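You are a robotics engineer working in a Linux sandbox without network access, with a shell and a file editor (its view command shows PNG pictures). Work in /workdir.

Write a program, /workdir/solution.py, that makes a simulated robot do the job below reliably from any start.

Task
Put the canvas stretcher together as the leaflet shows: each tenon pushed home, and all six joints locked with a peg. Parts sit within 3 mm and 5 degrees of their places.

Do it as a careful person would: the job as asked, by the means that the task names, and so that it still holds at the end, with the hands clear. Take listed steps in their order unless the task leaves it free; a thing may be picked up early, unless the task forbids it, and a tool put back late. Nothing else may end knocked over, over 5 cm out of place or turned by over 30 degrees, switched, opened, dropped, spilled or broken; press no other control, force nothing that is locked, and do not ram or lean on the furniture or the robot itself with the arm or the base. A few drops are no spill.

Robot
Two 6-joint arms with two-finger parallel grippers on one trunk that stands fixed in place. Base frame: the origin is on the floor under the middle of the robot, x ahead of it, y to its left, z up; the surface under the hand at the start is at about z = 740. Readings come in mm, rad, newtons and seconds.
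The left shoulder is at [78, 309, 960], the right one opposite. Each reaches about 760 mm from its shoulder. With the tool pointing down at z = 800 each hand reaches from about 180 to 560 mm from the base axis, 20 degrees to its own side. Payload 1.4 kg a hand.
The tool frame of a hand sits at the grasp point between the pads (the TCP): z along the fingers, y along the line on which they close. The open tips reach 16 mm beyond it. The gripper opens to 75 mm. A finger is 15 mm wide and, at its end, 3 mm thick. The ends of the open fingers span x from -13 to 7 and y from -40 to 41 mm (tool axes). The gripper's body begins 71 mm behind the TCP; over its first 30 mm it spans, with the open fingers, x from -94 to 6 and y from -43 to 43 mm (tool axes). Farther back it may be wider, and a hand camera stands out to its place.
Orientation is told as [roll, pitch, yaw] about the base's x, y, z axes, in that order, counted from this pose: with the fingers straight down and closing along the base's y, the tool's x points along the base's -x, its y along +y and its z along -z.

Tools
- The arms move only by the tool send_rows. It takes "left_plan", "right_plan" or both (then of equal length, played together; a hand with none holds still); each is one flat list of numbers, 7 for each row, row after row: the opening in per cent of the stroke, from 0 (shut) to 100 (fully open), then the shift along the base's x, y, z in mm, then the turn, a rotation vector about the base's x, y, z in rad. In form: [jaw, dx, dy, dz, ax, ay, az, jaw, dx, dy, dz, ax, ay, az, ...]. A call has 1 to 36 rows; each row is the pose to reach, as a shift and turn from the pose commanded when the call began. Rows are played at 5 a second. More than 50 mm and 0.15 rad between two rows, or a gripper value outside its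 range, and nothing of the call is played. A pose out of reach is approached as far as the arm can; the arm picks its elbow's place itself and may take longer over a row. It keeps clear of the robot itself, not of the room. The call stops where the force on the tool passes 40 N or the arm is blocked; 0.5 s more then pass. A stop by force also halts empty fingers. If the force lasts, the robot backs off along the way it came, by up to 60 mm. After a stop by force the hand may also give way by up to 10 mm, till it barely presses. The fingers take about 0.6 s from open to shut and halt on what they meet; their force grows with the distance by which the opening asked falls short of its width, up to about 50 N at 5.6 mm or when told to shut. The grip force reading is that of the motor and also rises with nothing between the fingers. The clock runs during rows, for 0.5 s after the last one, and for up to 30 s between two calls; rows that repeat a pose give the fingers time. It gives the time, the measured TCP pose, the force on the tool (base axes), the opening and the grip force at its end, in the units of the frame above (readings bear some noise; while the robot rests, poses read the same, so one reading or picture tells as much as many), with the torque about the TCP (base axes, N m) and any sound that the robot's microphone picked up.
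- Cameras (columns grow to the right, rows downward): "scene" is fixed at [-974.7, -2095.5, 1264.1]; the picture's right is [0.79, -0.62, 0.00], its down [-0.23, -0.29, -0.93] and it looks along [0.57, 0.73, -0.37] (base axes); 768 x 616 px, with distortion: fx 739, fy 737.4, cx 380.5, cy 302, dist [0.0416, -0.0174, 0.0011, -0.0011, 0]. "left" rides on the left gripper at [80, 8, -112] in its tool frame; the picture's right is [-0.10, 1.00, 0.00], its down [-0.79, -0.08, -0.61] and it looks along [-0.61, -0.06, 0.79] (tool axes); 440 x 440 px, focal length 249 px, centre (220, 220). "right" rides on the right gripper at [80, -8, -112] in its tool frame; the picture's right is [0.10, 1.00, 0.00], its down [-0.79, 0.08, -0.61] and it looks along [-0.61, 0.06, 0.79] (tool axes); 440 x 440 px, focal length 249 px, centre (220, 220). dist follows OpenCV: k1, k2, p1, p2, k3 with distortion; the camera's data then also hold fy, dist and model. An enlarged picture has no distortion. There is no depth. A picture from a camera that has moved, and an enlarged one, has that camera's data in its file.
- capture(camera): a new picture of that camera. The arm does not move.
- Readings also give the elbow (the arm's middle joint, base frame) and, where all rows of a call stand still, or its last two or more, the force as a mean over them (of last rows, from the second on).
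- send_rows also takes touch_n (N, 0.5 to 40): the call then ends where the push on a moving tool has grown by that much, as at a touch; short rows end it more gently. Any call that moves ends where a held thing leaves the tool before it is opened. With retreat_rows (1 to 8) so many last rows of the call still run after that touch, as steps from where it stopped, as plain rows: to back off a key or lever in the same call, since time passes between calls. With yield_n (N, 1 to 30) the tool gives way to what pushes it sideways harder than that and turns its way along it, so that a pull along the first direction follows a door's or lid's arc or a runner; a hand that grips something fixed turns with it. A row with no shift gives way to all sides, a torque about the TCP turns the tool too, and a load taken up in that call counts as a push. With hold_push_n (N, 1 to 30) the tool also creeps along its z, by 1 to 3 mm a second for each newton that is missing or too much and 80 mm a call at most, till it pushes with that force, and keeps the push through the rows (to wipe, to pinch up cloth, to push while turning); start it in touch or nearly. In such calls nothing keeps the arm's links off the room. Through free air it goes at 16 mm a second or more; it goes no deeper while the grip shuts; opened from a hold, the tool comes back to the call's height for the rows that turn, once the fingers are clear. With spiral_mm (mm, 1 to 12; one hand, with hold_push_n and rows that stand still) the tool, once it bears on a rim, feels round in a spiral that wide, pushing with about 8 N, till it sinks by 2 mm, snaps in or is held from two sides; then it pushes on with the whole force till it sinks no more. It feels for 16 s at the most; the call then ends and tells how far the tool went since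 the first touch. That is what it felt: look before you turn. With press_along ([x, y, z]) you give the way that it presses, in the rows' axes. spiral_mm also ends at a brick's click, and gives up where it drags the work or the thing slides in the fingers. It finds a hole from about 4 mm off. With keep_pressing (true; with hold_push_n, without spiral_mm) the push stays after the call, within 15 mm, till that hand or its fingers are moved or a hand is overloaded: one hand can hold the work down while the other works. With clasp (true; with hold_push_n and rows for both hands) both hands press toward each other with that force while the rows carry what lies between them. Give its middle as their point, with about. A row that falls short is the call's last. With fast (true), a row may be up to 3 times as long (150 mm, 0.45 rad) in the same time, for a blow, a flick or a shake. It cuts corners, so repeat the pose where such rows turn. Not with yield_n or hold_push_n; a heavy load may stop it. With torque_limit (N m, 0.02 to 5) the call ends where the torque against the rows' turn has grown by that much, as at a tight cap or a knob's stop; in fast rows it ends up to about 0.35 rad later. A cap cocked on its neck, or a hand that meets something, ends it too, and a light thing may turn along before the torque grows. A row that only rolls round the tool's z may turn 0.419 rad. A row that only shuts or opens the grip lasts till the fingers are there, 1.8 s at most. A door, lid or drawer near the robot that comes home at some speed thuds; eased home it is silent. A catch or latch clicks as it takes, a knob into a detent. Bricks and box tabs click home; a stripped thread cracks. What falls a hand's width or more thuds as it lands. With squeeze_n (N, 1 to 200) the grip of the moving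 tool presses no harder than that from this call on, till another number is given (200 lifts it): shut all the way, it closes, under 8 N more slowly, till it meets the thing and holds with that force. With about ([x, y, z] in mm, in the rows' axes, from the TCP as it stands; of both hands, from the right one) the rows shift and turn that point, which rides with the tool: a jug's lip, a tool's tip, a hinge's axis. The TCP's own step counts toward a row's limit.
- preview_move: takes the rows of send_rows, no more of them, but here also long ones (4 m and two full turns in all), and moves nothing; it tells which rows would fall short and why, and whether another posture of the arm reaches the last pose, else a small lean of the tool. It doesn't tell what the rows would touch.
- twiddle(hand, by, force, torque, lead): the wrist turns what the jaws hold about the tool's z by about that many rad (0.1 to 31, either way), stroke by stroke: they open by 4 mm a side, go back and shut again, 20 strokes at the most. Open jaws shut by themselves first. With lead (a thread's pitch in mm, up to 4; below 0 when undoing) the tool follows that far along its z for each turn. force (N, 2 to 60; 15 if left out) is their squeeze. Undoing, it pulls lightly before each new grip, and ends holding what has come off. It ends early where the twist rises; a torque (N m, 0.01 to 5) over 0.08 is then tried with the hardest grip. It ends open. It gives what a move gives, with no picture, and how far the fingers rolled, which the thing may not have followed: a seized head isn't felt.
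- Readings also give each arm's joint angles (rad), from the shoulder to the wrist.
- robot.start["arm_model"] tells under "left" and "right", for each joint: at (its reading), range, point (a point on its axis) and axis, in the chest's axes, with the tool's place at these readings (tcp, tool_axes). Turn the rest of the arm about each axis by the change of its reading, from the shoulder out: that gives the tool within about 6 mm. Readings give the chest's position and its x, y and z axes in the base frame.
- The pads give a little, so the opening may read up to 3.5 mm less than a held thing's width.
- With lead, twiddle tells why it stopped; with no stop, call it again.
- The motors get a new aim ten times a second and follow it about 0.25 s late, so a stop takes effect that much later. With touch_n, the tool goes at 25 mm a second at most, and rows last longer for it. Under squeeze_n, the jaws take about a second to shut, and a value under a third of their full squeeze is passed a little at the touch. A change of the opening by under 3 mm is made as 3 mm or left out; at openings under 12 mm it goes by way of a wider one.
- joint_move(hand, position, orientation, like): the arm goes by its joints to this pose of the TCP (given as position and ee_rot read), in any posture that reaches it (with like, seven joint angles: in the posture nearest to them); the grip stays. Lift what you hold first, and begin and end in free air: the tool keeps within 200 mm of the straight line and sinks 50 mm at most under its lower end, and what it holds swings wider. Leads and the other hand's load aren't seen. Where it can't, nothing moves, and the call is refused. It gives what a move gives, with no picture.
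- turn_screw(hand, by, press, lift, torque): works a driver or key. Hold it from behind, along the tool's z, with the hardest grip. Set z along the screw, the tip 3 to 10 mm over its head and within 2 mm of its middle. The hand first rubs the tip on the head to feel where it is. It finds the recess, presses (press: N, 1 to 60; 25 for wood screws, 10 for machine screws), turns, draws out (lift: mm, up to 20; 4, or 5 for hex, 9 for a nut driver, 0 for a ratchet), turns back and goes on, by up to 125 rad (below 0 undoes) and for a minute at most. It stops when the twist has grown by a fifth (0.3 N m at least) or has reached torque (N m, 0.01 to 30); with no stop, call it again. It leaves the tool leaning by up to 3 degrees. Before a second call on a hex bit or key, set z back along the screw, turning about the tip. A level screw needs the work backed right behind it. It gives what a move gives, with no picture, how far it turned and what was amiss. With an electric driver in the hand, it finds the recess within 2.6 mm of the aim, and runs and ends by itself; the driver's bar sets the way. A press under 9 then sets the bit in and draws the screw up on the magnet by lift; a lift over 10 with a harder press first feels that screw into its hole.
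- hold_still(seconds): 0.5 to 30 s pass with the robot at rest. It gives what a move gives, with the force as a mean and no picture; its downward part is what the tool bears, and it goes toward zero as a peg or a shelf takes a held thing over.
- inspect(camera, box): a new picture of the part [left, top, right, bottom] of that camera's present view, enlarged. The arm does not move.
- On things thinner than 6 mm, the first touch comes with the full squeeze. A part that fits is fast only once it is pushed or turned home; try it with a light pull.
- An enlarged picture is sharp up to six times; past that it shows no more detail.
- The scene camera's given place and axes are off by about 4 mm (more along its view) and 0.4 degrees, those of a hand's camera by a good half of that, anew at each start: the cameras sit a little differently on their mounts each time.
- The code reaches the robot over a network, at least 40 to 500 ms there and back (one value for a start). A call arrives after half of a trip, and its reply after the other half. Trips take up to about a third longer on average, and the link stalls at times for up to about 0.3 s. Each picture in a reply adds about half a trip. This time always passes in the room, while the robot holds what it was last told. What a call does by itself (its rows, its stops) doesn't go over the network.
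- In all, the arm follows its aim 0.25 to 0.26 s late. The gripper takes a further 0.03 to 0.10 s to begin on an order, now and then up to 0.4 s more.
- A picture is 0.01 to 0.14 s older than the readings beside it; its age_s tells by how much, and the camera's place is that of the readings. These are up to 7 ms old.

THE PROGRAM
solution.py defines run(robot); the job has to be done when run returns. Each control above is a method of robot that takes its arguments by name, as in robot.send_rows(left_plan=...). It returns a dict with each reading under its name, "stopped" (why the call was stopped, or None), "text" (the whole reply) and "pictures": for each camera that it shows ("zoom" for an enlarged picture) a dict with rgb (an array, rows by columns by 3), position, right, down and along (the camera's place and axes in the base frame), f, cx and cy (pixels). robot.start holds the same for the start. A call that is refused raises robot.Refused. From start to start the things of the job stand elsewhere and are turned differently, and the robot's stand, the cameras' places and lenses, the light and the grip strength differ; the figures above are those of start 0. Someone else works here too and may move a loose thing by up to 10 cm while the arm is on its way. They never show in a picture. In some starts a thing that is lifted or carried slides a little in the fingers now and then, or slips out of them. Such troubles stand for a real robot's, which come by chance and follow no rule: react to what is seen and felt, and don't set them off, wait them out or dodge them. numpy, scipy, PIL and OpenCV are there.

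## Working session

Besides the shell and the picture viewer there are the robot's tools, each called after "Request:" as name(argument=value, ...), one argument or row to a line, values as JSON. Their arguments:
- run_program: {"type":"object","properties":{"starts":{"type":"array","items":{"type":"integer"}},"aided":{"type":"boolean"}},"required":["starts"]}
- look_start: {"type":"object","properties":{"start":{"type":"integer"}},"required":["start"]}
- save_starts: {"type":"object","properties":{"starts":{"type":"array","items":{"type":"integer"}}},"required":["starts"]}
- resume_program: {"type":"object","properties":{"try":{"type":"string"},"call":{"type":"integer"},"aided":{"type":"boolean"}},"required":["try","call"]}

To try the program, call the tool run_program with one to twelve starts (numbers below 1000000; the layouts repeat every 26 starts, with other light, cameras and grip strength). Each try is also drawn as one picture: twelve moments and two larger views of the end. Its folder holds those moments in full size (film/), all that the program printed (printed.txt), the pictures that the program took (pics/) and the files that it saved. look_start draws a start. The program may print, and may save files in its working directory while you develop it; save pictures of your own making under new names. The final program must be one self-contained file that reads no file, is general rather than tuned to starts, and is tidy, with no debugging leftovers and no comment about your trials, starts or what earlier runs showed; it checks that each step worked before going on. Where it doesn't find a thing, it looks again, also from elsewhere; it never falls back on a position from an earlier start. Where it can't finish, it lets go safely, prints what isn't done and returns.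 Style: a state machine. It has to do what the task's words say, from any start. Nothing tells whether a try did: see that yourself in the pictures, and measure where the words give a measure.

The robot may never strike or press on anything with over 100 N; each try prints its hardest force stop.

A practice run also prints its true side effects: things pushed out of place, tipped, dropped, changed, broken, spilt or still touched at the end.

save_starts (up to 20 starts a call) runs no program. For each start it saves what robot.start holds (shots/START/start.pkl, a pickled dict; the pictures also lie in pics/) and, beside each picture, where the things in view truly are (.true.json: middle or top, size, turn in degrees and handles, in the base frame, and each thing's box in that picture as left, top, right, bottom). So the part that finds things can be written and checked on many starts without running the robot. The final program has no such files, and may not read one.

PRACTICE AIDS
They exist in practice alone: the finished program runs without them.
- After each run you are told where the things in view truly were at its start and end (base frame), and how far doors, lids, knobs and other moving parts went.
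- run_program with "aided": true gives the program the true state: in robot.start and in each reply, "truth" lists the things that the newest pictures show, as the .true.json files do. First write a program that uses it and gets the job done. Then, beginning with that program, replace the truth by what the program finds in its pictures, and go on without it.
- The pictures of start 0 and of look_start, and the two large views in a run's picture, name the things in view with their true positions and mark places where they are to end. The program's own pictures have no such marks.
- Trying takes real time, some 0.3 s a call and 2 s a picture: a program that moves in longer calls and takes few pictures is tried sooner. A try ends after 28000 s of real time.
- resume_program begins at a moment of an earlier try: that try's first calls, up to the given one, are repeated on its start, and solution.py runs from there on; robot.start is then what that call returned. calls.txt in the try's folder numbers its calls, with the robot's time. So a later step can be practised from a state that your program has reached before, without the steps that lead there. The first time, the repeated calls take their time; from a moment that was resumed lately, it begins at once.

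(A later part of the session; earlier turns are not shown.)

```bash
cd /workdir && wc -l dev/*.py && cat dev/build.sh && cat dev/p1_geom.py dev/p2_vision.py
```

```text
    26 dev/base.py
    38 dev/calib.py
    26 dev/dbg.py
     8 dev/ed.py
    99 dev/hooks.py
    34 dev/kin.py
    15 dev/mont.py
    44 dev/off1.py
    43 dev/off2.py
     7 dev/ov.py
   140 dev/p1_geom.py
   272 dev/p2_vision.py
   212 dev/p3_world.py
   176 dev/p4_arm.py
   226 dev/p5_plan.py
   296 dev/p6_skills.py
   165 dev/p7_job.py
   128 dev/vis0.py
    24 dev/x1.py
    12 dev/x2.py
    37 dev/x3.py
    14 dev/x4.py
    44 dev/x5.py
    14 dev/xh.py
  2100 total
#!/bin/bash
cd /workdir; cat dev/p[1-9]_*.py "$@" > solution.py; python3 -m py_compile solution.py
"""Puts a canvas stretcher together with two soft arms and their hand cameras.

Models of the board, the bars and the pegs are fitted to the edges in each picture; the same fit tells how far the arms
truly are from their readings. A state machine (Job) goes through the leaflet's steps. Lengths are in mm.
"""
from collections import Counter, namedtuple
from contextlib import contextmanager
from functools import partial
from itertools import combinations, product

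import cv2
import numpy as np
from scipy.linalg import block_diag
from scipy.spatial import cKDTree
from scipy.spatial.transform import Rotation


class Setback(Exception):
    """A step did not work out."""


# ---------------------------------------------------------------- poses

UP = np.array([0.0, 0.0, 1.0])
TOOL_DOWN = np.diag([-1.0, 1.0, -1.0])


def turn(vector):
    return cv2.Rodrigues(np.asarray(vector, float))[0]


def pose(rotation, place=(0, 0, 0)):
    T = np.eye(4)
    T[:3, :3], T[:3, 3] = rotation, place
    return T


def flat(x=0.0, y=0.0, z=0.0, yaw=0.0):
    """A level pose; yaw is in degrees."""
    return pose(turn(UP * np.radians(yaw)), (x, y, z))


def yaw_of(T):
    return np.degrees(np.arctan2(T[1, 0], T[0, 0]))


def inverse(T):
    return pose(T[:3, :3].T, -T[:3, :3].T @ T[:3, 3])


def apply(T, points):
    return np.asarray(points, float) @ T[:3, :3].T + T[:3, 3]


def nudged(T, step):
    """T shifted by step[:3] and turned about its own origin by step[3:], both in the outer axes."""
    return pose(turn(step[3:]) @ T[:3, :3], T[:3, 3] + step[:3])


def shifted(T, shift):
    return pose(T[:3, :3], T[:3, 3] + shift)


def step_between(a, b):
    return np.r_[b[:3, 3] - a[:3, 3], Rotation.from_matrix(b[:3, :3] @ a[:3, :3].T).as_rotvec()]


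def distance(a, b, arm=100.0):
    """How far two poses are apart, a turn counting as the way of a point at that arm."""
    step = step_between(a, b)
    return np.linalg.norm(step[:3]) + arm * np.linalg.norm(step[3:])


def line(a, b, pace=30.0):
    """Poses from a to b, at most pace apart."""
    step = step_between(a, b)
    n = int(max(1, np.ceil(np.linalg.norm(step[:3]) / pace), np.ceil(np.linalg.norm(step[3:]) / 0.1)))
    return [nudged(a, step * (i + 1) / n) for i in range(n)]


def hand_pose(place, yaw, tilt, lean=0.0):
    """Yaw turns the hand about the vertical, tilt points it away from its camera, lean to its left (degrees)."""
    return pose(Rotation.from_euler("ZXY", [yaw, lean, -tilt], degrees=True).as_matrix() @ TOOL_DOWN, place)


def lever(offset):
    """Maps a small step of a body at one point to its step at a point lying offset farther on."""
    M = np.eye(6)
    M[:3, 3:] = np.cross(offset, np.eye(3))
    return M


def both_axes(R):
    return np.kron(np.eye(2), R)


class Chain:
    """Kinematics of an arm: a turn about the vertical, three joints that pitch, a wrist that swings and rolls."""

    AXES = np.eye(3)[[2, 1, 1, 1, 0, 2]]
    LINKS = np.array([(20, 0, 0), (0, 0, 264), (-60, 0, 245), (0, 0, 73.6), (0, 0, 0), (44, 0, 166.6)])
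    LOW = np.array([-2.5, -1.53, 0.65, -1.53, -1.53, -2.05])        # the elbow keeps well away from straight
    HIGH = np.array([2.5, 2.05, 3.05, 1.53, 1.53, 2.05])

    def __init__(self, start, side):
        points = np.array(start["arm_model"][side]["point"])
        self.base = np.r_[points[0, :2], points[1, 2]] + start["chest position"]

    def forward(self, q):
        """The tool's pose and the Jacobian."""
        R, place, points, axes = np.eye(3), self.base, [], []
        for axis, angle, link in zip(self.AXES, q, self.LINKS):
            points.append(place)
            axes.append(R @ axis)
            R = R @ turn(axis * angle)
            place = place + R @ link
        return pose(R, place), np.vstack([np.cross(axes, place - np.array(points)).T, np.transpose(axes)])

    def solve(self, T):
        """The joint angles for a tool pose; out of reach, the arm comes out stretched."""
        wrist = apply(T, -self.LINKS[5]) - self.base
        heading = np.arctan2(wrist[1], wrist[0])
        pitch, swing, roll = Rotation.from_matrix(turn(-UP * heading) @ T[:3, :3]).as_euler("YXZ")
        pitch %= 2 * np.pi
        shoulder, upper, fore, hand = np.linalg.norm(self.LINKS[:4], axis=1)
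        out, up = np.hypot(*wrist[:2]) - shoulder - hand * np.sin(pitch), wrist[2] - hand * np.cos(pitch)
        bend = np.arccos(np.clip((out ** 2 + up ** 2 - upper ** 2 - fore ** 2) / (2 * upper * fore), -1, 1))
        lift = np.arctan2(out, up) - np.arctan2(fore * np.sin(bend), upper + fore * np.cos(bend))
        elbow = bend - np.arctan2(self.LINKS[2, 0], self.LINKS[2, 2])
        return np.array([heading, lift, elbow, pitch - lift - elbow, swing, roll])

    def room(self, q):
        return min((q - self.LOW).min(), (self.HIGH - q).min())

    def bent(self, T, change):
        """What becomes of a tool pose when the joint angles change."""
        q = self.solve(T)
        return self.forward(q + change)[0] @ inverse(self.forward(q)[0]) @ T


# ---------------------------------------------------------------- the kit

BOARD_TOP = 752.0
BOARD_HALF = np.array([160.0, 430.0])
BAR_Z = BOARD_TOP + 9
BAR_TOP = BOARD_TOP + 18
MORTISES = (-130.0, 0.0, 130.0)     # along a long bar's x; they open toward its y
HOME = 100.0                        # from a long bar's middle line to the middle of a member that is pushed home
TENON = 32.0
SHANK = 17.0

BENCH, GREY, RACK, WOOD, PEG = range(5)         # what a ray can meet
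WARM, BRIGHT, PLAIN, RED, HOLE = range(5)       # how an edge shows

Block = namedtuple("Block", "stuff middle half")


def ring(radius, z, n):
    angle = 2 * np.pi * np.arange(n) / n
    return np.c_[radius * np.cos(angle), radius * np.sin(angle), np.full(n, float(z))]


class Shape:
    """The blocks and holes of a thing, with points along their edges. A bar lies along its x."""

    def __init__(self, height, blocks, holes=(), bore=4.2, spacing=2.0):
        self.height = height                    # of its origin, where it rests
        self.blocks = [Block(stuff, np.array(middle, float), np.array(half, float)) for stuff, middle, half in blocks]
        self.holes = np.array(holes, float).reshape(-1, 3)
        self.width = 2 * self.blocks[0].half[1]
        self.opening = self.width + 18          # of the fingers that go to take it
        points, runs = [], []
        for (_, middle, half), a in product(self.blocks, range(3)):
            n = max(2, round(2 * half[a] / spacing))
            for signs in product((-1.0, 1.0), repeat=2):
                points.append(middle + np.insert(np.tile(signs, (n, 1)), a, (2 * np.arange(n) + 1) / n - 1, 1) * half)
                runs.append(np.tile(np.eye(3)[a] * 2 * half[a] / n, (n, 1)))
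        straight = sum(map(len, points))
        for middle in self.holes:
            points.append(middle + ring(bore, 0, 20))
            runs.append(np.cross(UP * np.pi / 10, ring(bore, 0, 20)))
        self.points, self.runs = np.vstack(points), np.vstack(runs)
        self.on_hole = np.arange(len(self.points)) >= straight

    def outline(self, picture, T):
        """Edge points, the stretch of edge that each stands for, and which lie on holes."""
        return self.points, self.runs, self.on_hole

    def holds(self, points, margin):
        return np.any([(np.abs(points - middle) < half + margin).all(-1) for _, middle, half in self.blocks], axis=0)


class PegShape(Shape):
    """A round head on a round shank; the origin lies under the head."""

    HULLS = (np.vstack([ring(7.9, 0.5, 32), ring(7.9, 12.3, 32), ring(6.8, 14.1, 32)]),
             np.vstack([ring(3.8, 0, 24), ring(3.8, 2.2 - SHANK, 24), ring(2.1, -SHANK, 24)]))

    def outline(self, picture, T):
        points, runs = [], []
        for hull in self.HULLS:
            corners = hull[cv2.convexHull(picture.project(apply(T, hull)).astype(np.float32), returnPoints=False).ravel()]
            for a, b in zip(corners, np.roll(corners, -1, 0)):
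                n = max(1, int(np.linalg.norm(b - a) / 1.2))
                points += [a + (b - a) * (i + 0.5) / n for i in range(n)]
                runs += [(b - a) / n] * n
        return np.array(points), np.array(runs), np.zeros(len(points), bool)


def member_shape(half_width, half_tenon):
    tenons = [(WOOD, (x, 0, 0), (14.9, half_tenon, 3)) for x in (-94.9, 94.9)]
    tips = [(WOOD, (x, 0, 0), (1, half_tenon - 1, 1.7)) for x in (-110.8, 110.8)]
    return Shape(BAR_Z, [(WOOD, (0, 0, 0), (80, half_width, 9))] + tenons + tips, [(-97.9, 0, 3), (97.9, 0, 3)], 4.55)


SHAPES = {
    "board": Shape(BOARD_TOP, [(GREY, (0, 0, -6), (*BOARD_HALF, 6)), (RACK, (0, -390, 9), (149, 18, 9))],
                   [(x, -390, 18) for x in range(-125, 126, 50)], spacing=3.5),
    "long bar": Shape(BAR_Z, [(WOOD, (0, 0, 0), (149.9, 20.05, 9))], [(x, 2, 9) for x in MORTISES]),
    "short bar": member_shape(20, 14),
    "brace": member_shape(14.1, 10),
    "peg": PegShape(BAR_TOP, [(PEG, (0, 0, 7), (7.9, 7.9, 7)), (PEG, (0, 0, 0.5 - SHANK / 2), (3.8, 3.8, SHANK / 2 - 0.5))]),
}

# ---------------------------------------------------------------- pictures

MOUNTS = {"left": pose(turn(np.radians([-28.47, -31.33, 91.76])), (79.5, 7.9, -112.0)),
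          "right": pose(turn(np.radians([-30.6, -27.7, 81.1])), (79.6, -7.8, -111.7))}
FINGER = np.array([(5.5, 1, 16), (-7, -0.5, 12), (-60, 0, -40), (0, 9, -7), (3, 26, -48), (6, 25, -70),
                   (-60, 20, -70)], float)
HAND_BODY = np.array(list(product((-94, 6), (-50, 50), (-240, -68))), float)
CAMERA_BOX = np.array(list(product((-19, 19), (-19, 19), (-32, 2))), float)


def finger_hulls(gap):
    return [(FINGER + [0, gap / 2, 0]) * [1, sign, 1] for sign in (-1, 1)]


class Picture:
    def __init__(self, data, plain_f, hidden):
        """The hand's own body and the convex pieces in hidden (camera frame) are masked."""
        self.rgb, self.f = data["rgb"], data["f"]
        self.centre = np.array([data["cx"], data["cy"]]) - 0.5
        self.zoom = self.f / plain_f
        self.size = np.array(self.rgb.shape[1::-1])
        soft = cv2.GaussianBlur(self.rgb.astype(np.float32), (0, 0), 0.7)
        logs = np.log(soft + 14)
        # warmth, redness, brightness, and warmth as a plain difference
        self.channels = np.dstack([logs[..., 0] - logs[..., 2], logs[..., 0] - logs[..., 1],
                                   np.log(soft @ np.float32([0.3, 0.5, 0.2]) + 30), (soft[..., 0] - soft[..., 2]) / 255])
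        mask = np.ones(self.rgb.shape[:2], np.uint8)
        mask[max(0, int(self.centre[1] + 0.31 * self.f)):] = 0
        for hull in hidden:
            front, behind = hull[hull[:, 2] > 10], hull[hull[:, 2] <= 10]
            cuts = [a + (b - a) * (a[2] - 10) / (a[2] - b[2]) for a, b in product(front, behind)]
            if len(front):
                pixels = self.project(np.vstack([front, *cuts])).clip(-2e4, 2e4)
                cv2.fillConvexPoly(mask, cv2.convexHull(pixels.astype(np.int32)), 0)
        self.free = cv2.distanceTransform(mask, cv2.DIST_L2, 3) > 2 + 2.5 * self.zoom

    def project(self, points):
        return points[..., :2] / np.maximum(points[..., 2:], 1e-3) * self.f + self.centre

    def rays(self, pixels):
        return np.c_[(pixels - self.centre) / self.f, np.ones(len(pixels))]

    def shows(self, pixels, margin=3):
        inside = ((pixels > margin) & (pixels < self.size - 1 - margin)).all(-1)
        index = np.where(inside[..., None], pixels, 0).round().astype(int)
        return inside & self.free[index[..., 1], index[..., 0]]

    def sample(self, pixels):
        return cv2.remap(self.channels, pixels.clip(-10, 1e4).astype(np.float32), None, cv2.INTER_LINEAR,
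                         borderMode=cv2.BORDER_REPLICATE)


def cast(items, rays):
    """For each ray: depth, index and stuff of the first item (shape, pose) it meets, and whether on a top face."""
    depth, who = np.full(len(rays), 1e5), np.full(len(rays), -1)
    stuff, top = np.full(len(rays), BENCH), np.zeros(len(rays), bool)
    for index, (shape, T) in enumerate(items):
        d, o = rays @ T[:3, :3], inverse(T)[:3, 3]
        d = np.where(np.abs(d) < 1e-9, 1e-9, d).T
        for block in shape.blocks:
            t1, t2 = (block.middle - block.half - o)[:, None] / d, (block.middle + block.half - o)[:, None] / d
            near, far = np.minimum(t1, t2), np.maximum(t1, t2)
            if block.stuff == PEG:
                a = d[0] ** 2 + d[1] ** 2
                b = o[:2] @ d[:2] / a
                root = np.sqrt(np.maximum(b * b - (o[:2] @ o[:2] - block.half[0] ** 2) / a, 0))
                near[:2], far[:2] = -b - root, -b + root
            enter = near.max(0)
            hit = (enter < far.min(0)) & (enter > 0) & (enter < depth)
            depth[hit], who[hit], top[hit], stuff[hit] = enter[hit], index, (near[2] == enter)[hit], block.stuff
    return depth, who, np.where((stuff == GREY) & ~top, BENCH, stuff), top     # the board's sides are wooden


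class Edges:
    """The edge points of the used items (shape, pose in the camera) that a picture should show, and where it does."""

    def __init__(self, picture, items, reach, used):
        columns = []
        for index, (shape, T) in enumerate(items):
            points, runs, on_hole = shape.outline(picture, T)
            seen = apply(T, points)
            keep = (seen[:, 2] > 20) & picture.shows(picture.project(seen)) & used[index]
            columns.append([a[keep] for a in (np.full(len(seen), index), points, seen, runs @ T[:3, :3].T, on_hole,
                                              on_hole | (runs[:, 0] == 0))])
        owner, points, seen, runs, on_hole, across = (np.concatenate(column) for column in zip(*columns))
        pixels = picture.project(seen)
        along = picture.project(seen + runs / 2) - picture.project(seen - runs / 2)
        length = np.linalg.norm(along, axis=1) + 1e-9
        normal = along[:, ::-1] * [-1, 1] / length[:, None]
        aside = normal * np.maximum(1.2, 0.7 * picture.f / seen[:, 2:])
        depth = cast(items, picture.rays(pixels))[0]
        _, who1, stuff1, top1 = cast(items, picture.rays(pixels + aside))
        _, who2, stuff2, top2 = cast(items, picture.rays(pixels - aside))
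        on_peg = np.array([isinstance(shape, PegShape) for shape, _ in items])[owner]
        grey1, grey2 = np.isin(stuff1, (GREY, RACK)), np.isin(stuff2, (GREY, RACK))
        peg1, peg2, wood1, wood2 = stuff1 == PEG, stuff2 == PEG, stuff1 == WOOD, stuff2 == WOOD
        grazing = -seen @ items[0][1][:3, 2] < 0.35 * np.linalg.norm(seen, axis=1)
        before_leaflet = grazing & (points[:, 0] > BOARD_HALF[0] - 1) & (grey1 != grey2)
        sort, flip, weight = np.full(len(owner), -1), np.zeros(len(owner), bool), np.minimum(1, length / 5)
        for case, name, flipped, share in (
                (grey1 != grey2, WARM, grey1, np.where((wood1 & ~top1) | (wood2 & ~top2), 0.15, 1)),
                (wood1 & wood2 & (top1 != top2) & (np.where(top1, who1, who2) == owner) & (points[:, 2] > 8),
                 BRIGHT, top2, 1),
                (grey1 & grey2 & ((stuff1 != stuff2) | (top1 != top2)) & (points[:, 2] > 1), PLAIN, False, 0.3),
                (before_leaflet, PLAIN, False, 0.3),
                ((peg1 != peg2) & ~grey1 & ~grey2, RED, peg2, 1),
                (on_hole & (who1 == who2) & top1 & top2, HOLE, False, 1.5)):
            sort, flip = np.where(case, name, sort), np.where(case, flipped, flip)
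            weight = np.where(case, weight * share, weight)
        keep = ((sort >= 0) & (depth > seen[:, 2] - np.where(on_peg, 3, 0.5)) & ((who1 == owner) | (who2 == owner))
                & (on_peg | ~(peg1 | peg2)) & (on_hole == (sort == HOLE)))
        self.owner, self.points, self.sort, self.weight, self.across, self.pixels, self.normal = (
            a[keep] for a in (owner, points, sort, weight, across, pixels, np.where(flip[:, None], -normal, normal)))
        self.found, self.miss = np.zeros(keep.sum(), bool), np.zeros(keep.sum())
        if keep.any():
            self.match(picture, reach)

    def match(self, picture, reach):
        """Moves each point along its normal onto the nearest strong edge of its sort."""
        step = max(0.5, reach / 24)
        span = max(1 if step > 0.9 else 2, round(picture.zoom ** 0.5 / step))
        count = int(np.ceil(reach / step)) + 2 * span
        offsets = np.arange(-count, count + 1) * step
        trace = self.pixels[:, None] + offsets[:, None] * self.normal[:, None]
        side = self.normal[:, None, ::-1] * [1, -1]
        values = (picture.sample(trace) + picture.sample(trace + side) + picture.sample(trace - side)) / 3
        near, far = values[:, 3 * span:-span] - values[:, span:-3 * span], values[:, 4 * span:] - values[:, :-4 * span]
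        sort = self.sort[:, None]
        score = np.select(
            [sort == WARM, sort == PLAIN, sort == RED],
            [(far[..., 0] / 0.25).clip(0, 1) * (near[..., 0] + 3 * near[..., 3]) / 2, 1.5 * np.abs(near[..., 2]),
             (far[..., 1] / 0.1).clip(0, 1) * (2 * near[..., 1] - near[..., 2])], near[..., 2])
        score = score.clip(0) * picture.shows(trace[:, 2 * span:-2 * span], 1)
        offsets, before, here, after = offsets[2 * span + 1:-2 * span - 1], score[:, :-2], score[:, 1:-1], score[:, 2:]
        peak = (here >= before) & (here > after) & (here > 0.06)
        best = np.arange(len(here)), (np.sqrt(here) * peak * np.exp(-0.5 * (offsets / reach) ** 2)).argmax(1)
        bend = np.minimum(before[best] - 2 * here[best] + after[best], -1e-9)
        self.found = peak[best]
        self.miss = (offsets[best[1]] + step * 0.5 * (before[best] - after[best]) / bend) * self.found
        self.pixels = self.pixels + self.miss[:, None] * self.normal


class TopView:
    """A picture laid onto a level plane over the bench, to search it for footprints."""

    CELL = 3.0
    XS, YS = np.arange(240, 860, CELL), np.arange(-640, 700, CELL)

    def __init__(self, picture, camera, height, items):
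        grid = np.stack(np.broadcast_arrays(self.XS[:, None], self.YS[None], height), -1)
        pixels = picture.project(apply(inverse(camera), grid))
        self.shown, self.warmth = picture.shows(pixels), picture.sample(pixels)[..., 0]
        self.on_board = np.zeros_like(self.shown)
        self.on_board[self.shown] = cast(items, picture.rays(pixels[self.shown]))[2] == GREY

    def grey(self):
        """1 where the grey of the board shows, -1 where wood does, else 0."""
        low, high = np.percentile(self.warmth[self.shown], (8, 85))
        return np.where(self.warmth < (low + high) / 2, 1.0, -1.0) * self.shown

    def wood(self):
        """1 where wood shows on the board that no known part accounts for, -1 where the board is bare, else 0."""
        if not self.on_board.any():
            return np.zeros(self.shown.shape)
        return np.where(self.warmth > np.percentile(self.warmth[self.on_board], 30) + 0.25, 1.0, -1.0) * self.on_board

    def best_places(self, evidence, footprint, yaws, count):
        """Where a footprint (rectangles given by their corners) covers most evidence and has least round it."""
        half = int(np.linalg.norm(footprint[..., :2], axis=-1).max() / self.CELL) + 9
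        found = []
        for yaw in yaws:
            inside = np.zeros((2 * half + 1, 2 * half + 1), np.uint8)
            for corners in apply(flat(yaw=yaw), footprint):
                cv2.fillConvexPoly(inside, (corners[:, 1::-1] / self.CELL + half).round().astype(np.int32), 1)
            gap = cv2.distanceTransform(1 - inside, cv2.DIST_L2, 3) * self.CELL
            score = cv2.filter2D(evidence.astype(np.float32), -1, np.float32(inside - 1.0 * ((gap > 6) & (gap < 22))),
                                 borderType=cv2.BORDER_CONSTANT) / inside.sum()
            for _ in range(2):
                i, j = np.unravel_index(score.argmax(), score.shape)
                found.append((score[i, j], flat(self.XS[i], self.YS[j], 0, yaw)))
                cv2.circle(score, (int(j), int(i)), 15, -1, -1)
        places = []
        for score, T in sorted(found, key=lambda item: -item[0]):
            if score > 0.15 and all(distance(T, other) > 40 for other in places):
                places.append(T)
        return places[:count]
```

```bash
cd /workdir && cat dev/p3_world.py dev/p4_arm.py
```

```text
# ---------------------------------------------------------------- what is believed about the parts and the arms

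class Part:
    """A thing on the bench; T is its pose in the base frame, or in the tool frame of the hand that holds it."""

    def __init__(self, kind, block):
        self.kind, self.shape, self.block = kind, SHAPES[kind], block
        self.T, self.holder, self.lost = np.eye(4), None, True

    @property
    def pose(self):
        return self.T if self.holder is None else self.holder.pose @ self.T

    @property
    def place(self):
        return self.pose[:3, 3]

    def hole(self, index):
        return apply(self.pose, self.shape.holes[index])


def spread(shift, angle, height=0.0, lean=0.0):
    """Variances of a step: mm sideways, degrees about the vertical, mm in height, degrees about the level axes."""
    return np.diag(np.r_[shift, shift, height, np.radians([lean, lean, angle])] ** 2)


class World:
    """One Kalman filter over the parts' poses and the arms' errors, fed by the edges in pictures."""

    def __init__(self):
        self.parts, self.arms = [], []
        self.cov = np.zeros((0, 0))
        self.edges = self.good = None           # of the last picture, and which of them are where they should be

    def new_block(self, cov):
        n = len(self.cov)
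        self.cov = np.pad(self.cov, (0, len(cov)))
        self.cov[n:, n:] = cov
        return slice(n, n + len(cov))

    def add(self, kind):
        self.parts.append(Part(kind, self.new_block(np.zeros((6, 6)))))
        return self.parts[-1]

    def motion(self, thing):
        """Maps a change of the state to the step of a part or an arm, at its origin and in base axes."""
        G = np.zeros((6, len(self.cov)))
        if not isinstance(thing, Part):
            G[:, thing.block] = np.hstack([thing.jacobian, np.eye(6)])
        elif thing.holder is None:
            G[:, thing.block] = np.eye(6)
        else:
            G = lever(thing.place - thing.holder.place) @ self.motion(thing.holder)
            G[:, thing.block] = both_axes(thing.holder.pose[:3, :3])
        return G

    def remap(self, block, rows):
        F = np.eye(len(self.cov))
        F[block] = rows
        self.cov = F @ self.cov @ F.T

    def loosen(self, parts, cov, about=None):
        """The parts may have moved together by a step with this covariance (base axes)."""
        about = parts[0].place if about is None else about
        G = np.zeros((len(self.cov), 6))
        for part in parts:
            axes = np.eye(3) if part.holder is None else part.holder.pose[:3, :3].T
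            G[part.block] = both_axes(axes) @ lever(part.place - about)
        self.cov = self.cov + G @ cov @ G.T

    def set_holder(self, part, arm):
        T, G = part.pose, self.motion(part)
        if arm is not None:
            G = both_axes(arm.pose[:3, :3].T) @ (G - lever(part.place - arm.place) @ self.motion(arm))
            T = inverse(arm.pose) @ T
        self.remap(part.block, G)
        part.T, part.holder = T, arm

    def lay_flat(self, part):
        self.set_holder(part, None)
        part.T = flat(*part.place[:2], part.shape.height, yaw_of(part.T))
        self.remap(part.block, np.diag([1.0, 1, 0, 0, 0, 1]) @ self.motion(part))

    def put(self, parts, T, cov):
        """Starts afresh with parts that lie together, the first of them at T."""
        change = T @ inverse(parts[0].pose)
        for part in parts:
            part.T, part.holder, part.lost = change @ part.pose, None, False
            self.remap(part.block, 0)
            self.lay_flat(part)
        self.loosen(parts, cov)

    def attach(self, part, base, T):
        """The part sits at T in the frame of the base, and is as well known as that."""
        part.T, part.holder, part.lost = base.pose @ T, None, base.lost
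        self.remap(part.block, lever(part.place - base.place) @ self.motion(base))
        self.set_holder(part, base.holder)

    def pin(self, peg, part, hole, height=0.0):
        self.attach(peg, part, flat(*part.shape.holes[hole] + UP * height))

    def against(self, a, b):
        """Maps a change of the state to the step of a against b, at the origin of a."""
        return self.motion(a) - lever(a.place - b.place) @ self.motion(b)

    def snapshot(self):
        return ([(part.T, part.holder, part.lost) for part in self.parts], [arm.error for arm in self.arms],
                self.cov, self.edges, self.good)

    def restore(self, snapshot, change=None):
        parts, errors, self.cov, self.edges, self.good = snapshot
        change = np.zeros(len(self.cov)) if change is None else change
        for part, (T, holder, lost) in zip(self.parts, parts):
            part.T, part.holder, part.lost = nudged(T, change[part.block]), holder, lost
        for arm, error in zip(self.arms, errors):
            arm.set_error(error + change[arm.block])

    def items(self, arm):
        """The parts in the camera's frame; lost ones are put out of its sight."""
        into_camera = inverse(arm.camera)
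        return [(part.shape, flat(z=-1e4) if part.lost else into_camera @ part.pose) for part in self.parts]

    def equations(self, arm, picture, edges):
        """For each part in view: which edges are its own, how far they miss, how that depends on its step, depth."""
        camera = arm.camera
        for index in np.unique(edges.owner):
            part, own = self.parts[index], edges.owner == index
            points, normal = apply(part.pose, edges.points[own]), edges.normal[own]
            seen = apply(inverse(camera), points)
            miss = ((edges.pixels[own] - picture.project(seen)) * normal).sum(1)
            pull = np.c_[normal, -(normal * seen[:, :2]).sum(1) / seen[:, 2]] * picture.f / seen[:, 2:] @ camera[:3, :3].T
            yield part, own, miss, np.c_[pull, np.cross(points - part.place, pull)], seen[:, 2]

    def fit(self, arm, picture, ignored=(), guess=0.0):
        """Fits the state to a picture, from as far off as the edges may be down to the finest."""
        used = [part not in ignored for part in self.parts]
        prior, n, finest = self.snapshot(), len(self.cov), 2.5 * picture.zoom ** 0.7
        reach, change, cov = 3 * finest, np.zeros(n) + guess, self.cov
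        self.restore(prior, change)
        for part, _, _, J, _ in self.equations(arm, picture, Edges(picture, self.items(arm), finest, used)):
            G = J @ self.against(part, arm)
            reach = max(reach, min(3 * np.sqrt(np.percentile((G @ self.cov * G).sum(1), 80)), 36 * picture.zoom ** 0.5))
        for reach in np.geomspace(reach, finest, int(np.log(reach / finest) / 0.55) + 2):
            edges = Edges(picture, self.items(arm), reach, used)
            trust = edges.weight * edges.found * (edges.sort != PLAIN if reach > 8 else 1)
            for _ in range(3):
                H, b = np.zeros((n, n)), np.zeros(n)
                for part, own, miss, J, depth in self.equations(arm, picture, edges):
                    noise = np.maximum(0.3 * reach, 0.6 * picture.f / depth).clip(1.0)
                    weight = trust[own] / noise ** 2 / (1 + (miss / (0.7 * noise)) ** 2)
                    G = self.against(part, arm)
                    H += G.T @ (J.T @ (J * weight[:, None])) @ G
                    b += G.T @ (J.T @ (weight * miss))
                cov = np.linalg.solve(np.eye(n) + self.cov @ H, self.cov)
                change = cov @ (b + H @ change)
                self.restore(prior, change)
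        self.cov = (cov + cov.T) / 2
        tolerance = 0.9 + 0.7 * picture.zoom
        self.edges = Edges(picture, self.items(arm), 2 * tolerance, [True] * len(self.parts))
        self.good = self.edges.found & (np.abs(self.edges.miss) < tolerance)

    def sight(self, parts, chosen=True):
        """How much of the parts' edges the last picture should show, and which share of that it does."""
        weight = self.edges.weight * np.isin(self.edges.owner, [self.parts.index(part) for part in parts]) * chosen
        return weight.sum(), weight[self.good].sum() / max(weight.sum(), 1e-6)

    def contradicted(self, parts):
        """Whether the last picture shows that the parts are not where they are believed."""
        (shown, share), (ends, share_of_ends) = self.sight(parts), self.sight(parts, self.edges.across)
        return (shown > 12 and share < 0.55) or (ends > 10 and share_of_ends < 0.4)

    def confirmed(self, parts):
        (shown, share), (ends, share_of_ends) = self.sight(parts), self.sight(parts, self.edges.across)
        return shown > 25 and share > 0.8 and ends > 5 and share_of_ends > 0.7

    def overlaps(self, parts):
        """Whether the middle of one of the parts lies inside some other known part."""
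        return any(other.shape.holds(apply(inverse(other.pose), part.place), 0)
                   for other in self.parts if other not in parts and not other.lost for part in parts)

    def find(self, arm, picture, parts, yaws):
        """Searches a picture for parts that lie together, and takes the place whose edges show best."""
        first, before, best = parts[0], self.snapshot(), None
        view = TopView(picture, arm.camera, first.shape.height, self.items(arm))
        square = np.array([(-1, -1, 0), (1, -1, 0), (1, 1, 0), (-1, 1, 0)])
        footprint = np.array([apply(inverse(first.pose) @ part.pose, middle + half * square)
                              for part in parts for _, middle, half in part.shape.blocks])
        is_board = first.kind == "board"
        places = view.best_places(view.grey() if is_board else view.wood(), footprint, yaws, 3)
        if first.kind == "long bar":            # its holes lie nearer to the side with the mortises
            places += [T @ flat(yaw=180) for T in places]
        if first.lost and first.place.any():
            places.append(first.pose)
        for T in places:
            if first.lost:
                self.put(parts, T, spread(25, 4) if is_board else spread(8, 3))
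                self.fit(arm, picture)
            else:
                G, step = self.against(first, arm), step_between(first.pose, shifted(T, UP * first.shape.height))
                guess = self.cov @ G.T @ np.linalg.solve(G @ self.cov @ G.T + PLAY, step)
                self.fit(arm, picture, [part for part in self.parts if part not in parts], guess)
            shown, share = self.sight(parts)
            merit = shown * (share - 0.6)
            sure = shown > 40 and share > 0.6 if is_board else self.confirmed(parts) and not self.overlaps(parts)
            if sure and (best is None or merit > best[0]):
                best = merit, self.snapshot()
            self.restore(before)
        if best is not None:
            self.restore(best[1])
        return best is not None


# ---------------------------------------------------------------- arms

FULL_GAP = 75.0
FIRM, LIGHT = 200, 10                                       # squeeze of the fingers, N
PAD = np.array([-1.0, 0.0, 13.0])                           # where the fingers pinch, in the tool frame
TIP = np.array([5.0, 0.0, 16.0])
SAFE_Z = BAR_TOP + 68                                       # a hand this high clears all parts, also with a peg in it
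PLAY = spread(1.3, 0.3, 1.3, 0.3)                           # of the tool's pose, beyond what joint offsets account for
WANDER = np.radians(0.07) ** 2 / 100                        # of the joint offsets, for each mm of way
SWING = np.array([1, -1, 1, -1, 1, 1]) * 0.022              # overcomes the joints' friction
STIFFNESS = np.array([80, 80, 80, 10, 10, 10]) * 1000.0     # N mm a rad


class Arm:
    def __init__(self, robot, world, side):
        self.robot, self.world, self.side = robot, world, side
        self.chain, self.mount, self.sign = Chain(robot.start, side), MOUNTS[side], 1 if side == "left" else -1
        self.error, self.jaw = np.zeros(12), FULL_GAP
        self.off_centre = 0.0                               # of the line on which the fingers meet, as the camera sees it
        self.take_readings(robot.start)
        self.aim, self.sag = self.read, np.zeros(6)         # the pose last commanded; what a load takes off it
        offsets = np.linalg.inv(np.eye(6) / np.radians(2.2) ** 2 + self.jacobian[:3].T @ self.jacobian[:3] / 8.0 ** 2)
        self.block = world.new_block(block_diag(offsets, PLAY))
        world.arms.append(self)

    @property
    def place(self):
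        return self.pose[:3, 3]

    @property
    def camera(self):
        return self.pose @ self.mount

    @property
    def held(self):
        return [part for part in self.world.parts if part.holder is self]

    @property
    def other(self):
        return next(arm for arm in self.world.arms if arm is not self)

    def pinches(self, part):
        return -3.5 < self.gap - part.shape.width < 1.5

    def take_readings(self, reply):
        angles = Rotation.from_euler("xyz", reply[self.side + "_ee_rot"]).as_matrix()
        self.read = pose(angles @ TOOL_DOWN, reply[self.side + "_position"])
        self.q = self.chain.solve(self.read)
        self.gap, self.force = reply[self.side + "_finger_gap"], np.array(reply[self.side + "_ft_force"])
        self.set_error(self.error)

    def set_error(self, error):
        """The true tool pose is the one read, bent by the joint offsets and moved by the play."""
        bent, self.jacobian = self.chain.forward(self.q + error[:6])
        self.error, self.pose = error, nudged(bent, error[6:])

    def unsettle(self, way):
        """The farther the arm has gone, the less is known of its errors."""
        kept, play = np.exp(-way / 300), slice(self.block.start + 6, self.block.stop)
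        self.world.remap(play, kept * np.eye(len(self.world.cov))[play])
        self.world.cov[self.block, self.block] += block_diag(np.eye(6) * WANDER * way, (1 - kept ** 2) * PLAY)
        self.set_error(np.r_[self.error[:6], kept * self.error[6:]])

    def reading_for(self, T):
        """The pose that will be read when the tool truly is at T."""
        return self.chain.bent(nudged(T, -self.error[6:]), -self.error[:6])

    def strain(self, T):
        """Grows as a pose brings the joints near their limits; endless when it is out of reach."""
        room = self.chain.room(self.chain.solve(T) - self.error[:6])
        return 0.1 / min(room, 0.6) if room > 0.06 else np.inf

    def reaches(self, poses):
        """Whether the arm can go through these poses, one after the other."""
        angles = np.array([self.chain.solve(T) for T in poses]) - self.error[:6]
        return min(map(self.chain.room, angles)) > 0.04 and (np.abs(np.diff(angles, axis=0)) < 1.5).all()

    def give(self, force, point):
        """How far the soft joints give when the tool exerts this force at a point."""
        return self.jacobian.T @ np.r_[force, np.cross(point - self.place, force)] / STIFFNESS

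    def shivering(self, poses, sizes):
        return [self.chain.bent(T, SWING * size * (-1) ** i) for i, (T, size) in enumerate(zip(poses, sizes))]

    def aim_for(self, T):
        return nudged(self.reading_for(T), self.sag)

    def play(self, aims, **options):
        """Sends a list of commanded poses."""
        for start in range(0, len(aims), 36):
            piece = aims[start:start + 36]
            rows = [float(v) for T in piece for v in (100 * self.jaw / FULL_GAP, *step_between(self.aim, T))]
            reply = self.robot.send_rows(**{self.side + "_plan": rows}, **options)
            for arm in self.world.arms:
                before = arm.read
                arm.take_readings(reply)
                arm.unsettle(distance(before, arm.read, 150) + 8 * (arm is self))
            trouble = reply["stopped"] or next((row for row in reply["text"].splitlines() if "out of reach" in row), None)
            self.aim = self.read if trouble else piece[-1]
            if trouble:
                raise Setback(trouble)

    def move(self, *goals, jaw=None, pace=30.0):
        """Goes in straight lines through true poses."""
        self.jaw = self.jaw if jaw is None else jaw
        self.play(self.rows_to(goals, pace) + [self.aim_for(goals[-1])])

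    def rows_to(self, goals, pace):
        poses = [self.aim]
        for T in goals:
            poses += line(poses[-1], self.aim_for(T), pace)
        return poses[1:]

    def settle(self, T, pace=30.0, trust=1.0):
        """Ends a move with a shake that dies down, which frees the joints from friction, and learns what is left over."""
        poses = self.rows_to([T], pace)
        self.play(poses + self.shivering(poses[-1:] * 14, np.linspace(1, 0, 14)))
        left_over = trust * step_between(nudged(self.read, self.sag), self.aim)
        if self.held:
            self.sag = self.sag + left_over
        else:
            self.aim = nudged(self.aim, -left_over)

    def creep(self, poses, forces=None):
        """Follows true poses with a slight shiver, so that the tool keeps to them and yields to a guiding slope."""
        aims = [self.aim_for(T) for T in poses]
        if forces is not None:
            aims = [self.chain.bent(T, self.give(force, apply(self.pose, PAD))) for T, force in zip(aims, forces)]
        self.play(self.shivering(aims, [0.55] * len(aims)) + aims[-1:])

    def travel(self, T, **options):
        """Goes up, across with all joints moving evenly, and down to T."""
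        start, end = (shifted(P, UP * max(0, SAFE_Z - P[2, 3])) for P in (self.pose, T))
        a, b = self.chain.solve(start), self.chain.solve(end)
        shares = np.linspace(0, 1, int(max(np.abs(b - a).max() / 0.075, distance(start, end, 0) / 25)) + 2)
        across = [self.chain.forward(a + (b - a) * share)[0] for share in shares[1:-1]]
        lowest = min(start[2, 3], end[2, 3])
        self.move(start, *(shifted(P, UP * max(0, lowest - P[2, 3])) for P in across), end, T, **{"pace": 40, **options})

    def set_jaw(self, jaw, squeeze=FIRM):
        self.jaw = jaw
        self.play([self.aim] * (4 if squeeze == FIRM else 7), squeeze_n=squeeze)

    def press(self, goal, point, direction, forces):
        """Presses a point of the tool with each of the forces in turn, keeping it on its line; yields after each."""
        goal, bias = self.reading_for(goal), np.linalg.solve(self.jacobian, self.sag)
        for force in forces:
            miss = step_between(self.read, goal)
            miss[:3] -= direction * (miss[:3] @ direction)
            bias += 0.4 * np.linalg.solve(self.jacobian, miss)
            self.unsettle(100)
            self.ramp(self.chain.bent(goal, self.give(force * direction, apply(self.pose, point)) + bias))
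            yield force

    def ramp(self, aim):
        self.play(line(self.aim, aim, 8) + [aim] * 3)

    def ease_off(self):
        self.ramp(self.read)

    def picture(self, centre=None, zoom=1.0):
        """A picture of the whole view, or enlarged round a point."""
        plain = self.robot.start["pictures"][self.side]
        if centre is None:
            data = self.robot.capture(camera=self.side)["pictures"][self.side]
        else:
            size, (x, y, z) = len(plain["rgb"]), apply(inverse(self.camera), centre)
            half = int(size / 2 / zoom)
            u, v = (int(np.clip(size / 2 + plain["f"] * c / max(z, 1), half, size - half)) for c in (x, y))
            data = self.robot.inspect(camera=self.side, box=[u - half, v - half, u + half, v + half])["pictures"]["zoom"]
        other = self.other
        camera = np.vstack([apply(other.mount, CAMERA_BOX), (0, 0, -150)])
        hidden = [apply(inverse(self.mount), hull + (0, self.off_centre, 0)) for hull in finger_hulls(self.gap)]
        hidden += [apply(inverse(self.camera) @ other.pose, hull) for hull in finger_hulls(other.gap) + [HAND_BODY, camera]]
        return Picture(data, plain["f"], hidden)
```

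```bash
cd /workdir && cat dev/p5_plan.py
```

```text
# ---------------------------------------------------------------- joints, room and routes

LIFT = 50.0                         # at this height a bar clears the others and their pegs
STAND_OFF = TENON + 12              # the gap at which a part waits before its mortises
GRIP_Z = 10.5                       # of the tool over the middle of a bar
TILTS = (10, 16, 22, 28, 34, 40)

Grip = namedtuple("Grip", "arm hold cost")      # hold is the tool's pose in the frame of the gripped part
Leg = namedtuple("Leg", "grip goal")
Lock = namedtuple("Lock", "member peg home")


def seat(T, index, gap=0.0):
    """The pose of a member in a mortise of a long bar that lies at T."""
    return T @ flat(MORTISES[index], HOME + gap, 0, 90)


def facing(member, bar):
    """The half turn, or none, after which the x of a member points away from a long bar."""
    return flat(yaw=0 if member.pose[:3, 0] @ bar.pose[:3, 1] > 0 else 180)


def holding(arm, T, index, height=0.0, aside=0.0):
    """The pose at which shut fingers hold down a long bar that lies at T, beside a mortise; None if that is off the bar."""
    x = MORTISES[index] - 100 * arm.sign
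    if abs(x) > 110:
        return None
    return T @ hand_pose((x - aside * arm.sign, 0, 9 + height), 90 - 90 * arm.sign, 35) @ flat(*-TIP)


def connected(part, links):
    parts = [part]
    for known in parts:
        parts += [b for link in links for a, b in (link, link[::-1]) if a is known and b and b not in parts]
    return parts


def upright(grip, place):
    """How awkward it is to hold a peg at a place, and the pose for it: being round, it may face any way."""
    return min(((grip.arm.strain(flat(*place, yaw) @ grip.hold) + abs(yaw) / 200, flat(*place, yaw))
                for yaw in range(-70, 71, 10)), key=lambda option: option[0])


def hand_points(gap):
    """Points on the fingers and on the camera's lower rim."""
    return np.vstack([np.linspace(a, b, 8) for hull in finger_hulls(gap) for a, b in combinations(hull[:5], 2)]
                     + [np.linspace((97, -30, -99), (97, 30, -99), 6)])


def footprint(body):
    """Points round a body at half height, in the frame of its first part."""
    return np.vstack([apply(inverse(body[0].pose) @ part.pose, part.shape.points[::5]) for part in body]) * [1, 1, 0]


class Kit:
    """The parts, how they are joined, and where there is room for them."""

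    def __init__(self, world):
        self.world, self.board = world, world.add("board")
        self.longs = [world.add("long bar") for _ in range(2)]
        self.members = [world.add(kind) for kind in ("short bar", "short bar", "brace")]
        self.pegs = [world.add("peg") for _ in range(6)]
        self.locks = {}                         # by long bar and mortise

    @staticmethod
    def gap(member, bar, index):
        """How far a member is from home in a mortise; endless unless it is lined up."""
        T = inverse(bar.pose) @ member.pose
        lined_up = abs(T[0, 3] - MORTISES[index]) < 12 and abs(T[0, 0]) < 0.1 and T[1, 3] > HOME - 8
        return T[1, 3] - HOME if lined_up else np.inf

    def member_in(self, bar, index):
        return next((member for member in self.members if self.gap(member, bar, index) < TENON - 4), None)

    def peg_in(self, part, index):
        for peg in self.pegs:
            x, y, z = peg.place - part.hole(index)
            if np.hypot(x, y) < 4 and -4 < z < SHANK - 3:
                return peg
        return None

    def lock(self, bar, index):
        member = self.member_in(bar, index)
        self.locks[bar, index] = Lock(member, self.peg_in(bar, index), seat(flat(), index) @ facing(member, bar))

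    def body(self, part, without=None):
        """The part and all that is stuck together with it."""
        links = [(bar, self.member_in(bar, i)) for bar in self.longs for i in range(3)]
        links += [(base, self.peg_in(base, i)) for base in self.longs + [self.board] for i in range(len(base.shape.holes))]
        return connected(part, [link for link in links if link[0] is not without])

    def units(self):
        """The parts, grouped by what is locked together."""
        links, units = [(bar, part) for (bar, _), lock in self.locks.items() for part in lock[:2]], []
        for part in self.world.parts:
            if not any(part in unit for unit in units):
                units.append(connected(part, links))
        return units

    def tighten(self, root):
        """Believes all that is locked to a part to be where the joints have it, give or take their play."""
        known, play = [root], spread(0.3, 0.6, 0, 0.5 if root.holder else 0)
        for base in known:
            for (bar, index), (member, peg, home) in self.locks.items():
                for a, b, T in ((bar, member, home), (member, bar, inverse(home)), (bar, peg, flat(*bar.shape.holes[index]))):
                    if a is base and b not in known:
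                        self.world.attach(b, a, T)
                        self.world.loosen([b], play, bar.hole(index))
                        known.append(b)

    def in_the_way(self, points, ignored, margin):
        """The parts that come within a margin of these points, sideways."""
        return [part for part in self.world.parts if part not in ignored and not part.lost
                and part.shape.holds(apply(inverse(part.pose), points), np.array([margin, margin, 0])).any()]

    def over_board(self, points, overhang):
        """Whether the points keep over the board, but for an overhang at the edge next to the robot."""
        x, y, _ = apply(inverse(self.board.pose), points).T
        return x.min() > -BOARD_HALF[0] - overhang and x.max() < BOARD_HALF[0] and np.abs(y).max() < BOARD_HALF[1]

    def work_place(self):
        """For a long bar: along the board's near edge, midway between the arms, the mortises facing away."""
        middle = apply(inverse(self.board.pose), (self.board.place[0] - BOARD_HALF[0], 0, 0))[1]
        return self.board.pose @ flat(34 - BOARD_HALF[0], middle, 9, -90)

    def grips(self, body):
        """Ways to hold a body by its first part, round its centre of mass."""
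        weights = [part.shape.blocks[0].half.prod() for part in body]
        balance = apply(inverse(body[0].pose), np.average([part.place for part in body], 0, weights))[0]
        return [Grip(arm, hand_pose((balance + offset, 0, GRIP_Z), flip, tilt), abs(offset) / 60 + abs(tilt - 20) / 40)
                for arm, offset, flip, tilt in product(self.world.arms, (-50, -30, -15, 0, 15, 30, 50), (0, 180), TILTS)
                if abs(balance + offset) < body[0].shape.blocks[0].half[0] - 20]

    def pushing_grip(self, member, bar, index):
        """A grip close to the tenon, for an arm whose fellow can hold the long bar meanwhile."""
        grips = [Grip(arm, facing(member, bar) @ hand_pose((-55, 0, GRIP_Z), 0, tilt), abs(tilt - 16) / 40)
                 for arm, tilt in product(self.world.arms, TILTS) if holding(arm.other, bar.pose, index) is not None]
        costs = [grip.cost + grip.arm.strain(member.pose @ grip.hold)
                 + grip.arm.other.strain(holding(grip.arm.other, bar.pose, index)) for grip in grips]
        if min(costs) == np.inf:
            raise Setback(f"the {member.kind} is out of reach")
        return grips[np.argmin(costs)]

    def costs(self, body, grips, T):
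        """How awkward each grip is with the body at T; endless if out of reach or if the fingers have no room."""
        costs = np.array([grip.cost + grip.arm.strain(T @ grip.hold) for grip in grips])
        points, into_body = hand_points(body[0].shape.opening), body[0].pose
        others = [part for part in self.world.parts if part not in body[1:]]
        for i in np.flatnonzero(costs < np.inf):
            if (self.in_the_way(apply(T @ grips[i].hold, points), body, 3)
                    or self.in_the_way(apply(into_body @ grips[i].hold, points), others, 3)):
                costs[i] = np.inf
        return costs

    def way(self, body, grip, a, b):
        """Tool poses that carry a body from over a to over b within reach and over the board, or None."""
        points, held = footprint(body), inverse(grip.hold)
        a, b = (shifted(T @ grip.hold, UP * LIFT) for T in (a, b))
        inward = pose(a[:3, :3], (a[:3, 3] + b[:3, 3]) / 2 - [50, 0, 0])
        for corners in ([], [pose(b[:3, :3], a[:3, 3])], [pose(a[:3, :3], b[:3, 3])], [inward, pose(b[:3, :3], inward[:3, 3])]):
            poses = [T for start, end in zip([a] + corners, corners + [b]) for T in line(start, end)]
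            if grip.arm.reaches(poses) and all(self.over_board(apply(T @ held, points), 100) for T in poses[len(poses) // 4:]):
                return corners + [b]
        return None

    def best_leg(self, body, grips, costs, a, b):
        for i in np.argsort(costs)[:6]:
            if costs[i] < np.inf and self.way(body, grips[i], a, b) is not None:
                return costs[i], grips[i]
        return np.inf, None

    def free_places(self, body):
        """Poses round the middle of the board at which a body has room, the nearest to both arms first."""
        points = footprint(body)
        places = [self.board.pose @ flat(x, y, 9, yaw)
                  for x, y, yaw in product(range(-80, 41, 40), range(-280, 281, 40), range(0, 360, 30))]
        for T in sorted(places, key=lambda T: np.linalg.norm(T[:2, 3] - (480, 0))):
            if self.over_board(apply(T, points), 50) and not self.in_the_way(apply(T, points), body, 12):
                yield T

    def aside(self, body, taken):
        """A leg that brings a body to a free place well away from some points."""
        here, grips, points, taken = body[0].pose, self.grips(body), footprint(body), cKDTree(taken[:, :2])
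        at_start = self.costs(body, grips, here)
        for T in self.free_places(body):
            if taken.query(apply(T, points)[:, :2])[0].min() > 30:
                cost, grip = self.best_leg(body, grips, at_start + self.costs(body, grips, T), here, T)
                if cost < 2.5:
                    return Leg(grip, T)
        raise Setback(f"no room to put the {body[0].kind} aside")

    def route(self, body, goals):
        """The first leg of the easiest way to bring a body to one of the goals, by way of stop-overs if need be."""
        here, grips = body[0].pose, self.grips(body)
        at_goals = [(goal, self.costs(body, grips, goal)) for goal in goals]

        def last_leg(T):
            at_start = self.costs(body, grips, T)
            return min(((*self.best_leg(body, grips, at_start + costs, T, goal), goal) for goal, costs in at_goals),
                       key=lambda leg: leg[0])

        cost, grip, goal = last_leg(here)
        legs = [(cost, Leg(grip, goal))]
        if cost > 3.5:
            at_start = self.costs(body, grips, here)
            for T in self.free_places(body):
                second = last_leg(T)[0]
                if second < np.inf:
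                    first, grip = self.best_leg(body, grips, at_start + self.costs(body, grips, T), here, T)
                    legs += [(1 + max(first, second) + min(first, second) / 4, Leg(grip, T))] if grip else []
                if len(legs) > 12:
                    break
        cost, leg = min(legs, key=lambda item: item[0])
        if cost == np.inf:
            raise Setback(f"no way to move the {body[0].kind}")
        return leg

    def peg_grip(self, peg, target):
        """The easiest grip that serves both at a peg and at a target place."""
        grips = [Grip(arm, hand_pose((0, 0, 8.5), 0, tilt) @ flat(*-PAD), tilt / 30) for arm, tilt in product(self.world.arms, TILTS)]
        costs = [grip.cost + upright(grip, peg.place)[0] + upright(grip, target)[0] for grip in grips]
        if min(costs) == np.inf:
            raise Setback("no arm reaches both a peg and its hole")
        return grips[np.argmin(costs)]
```

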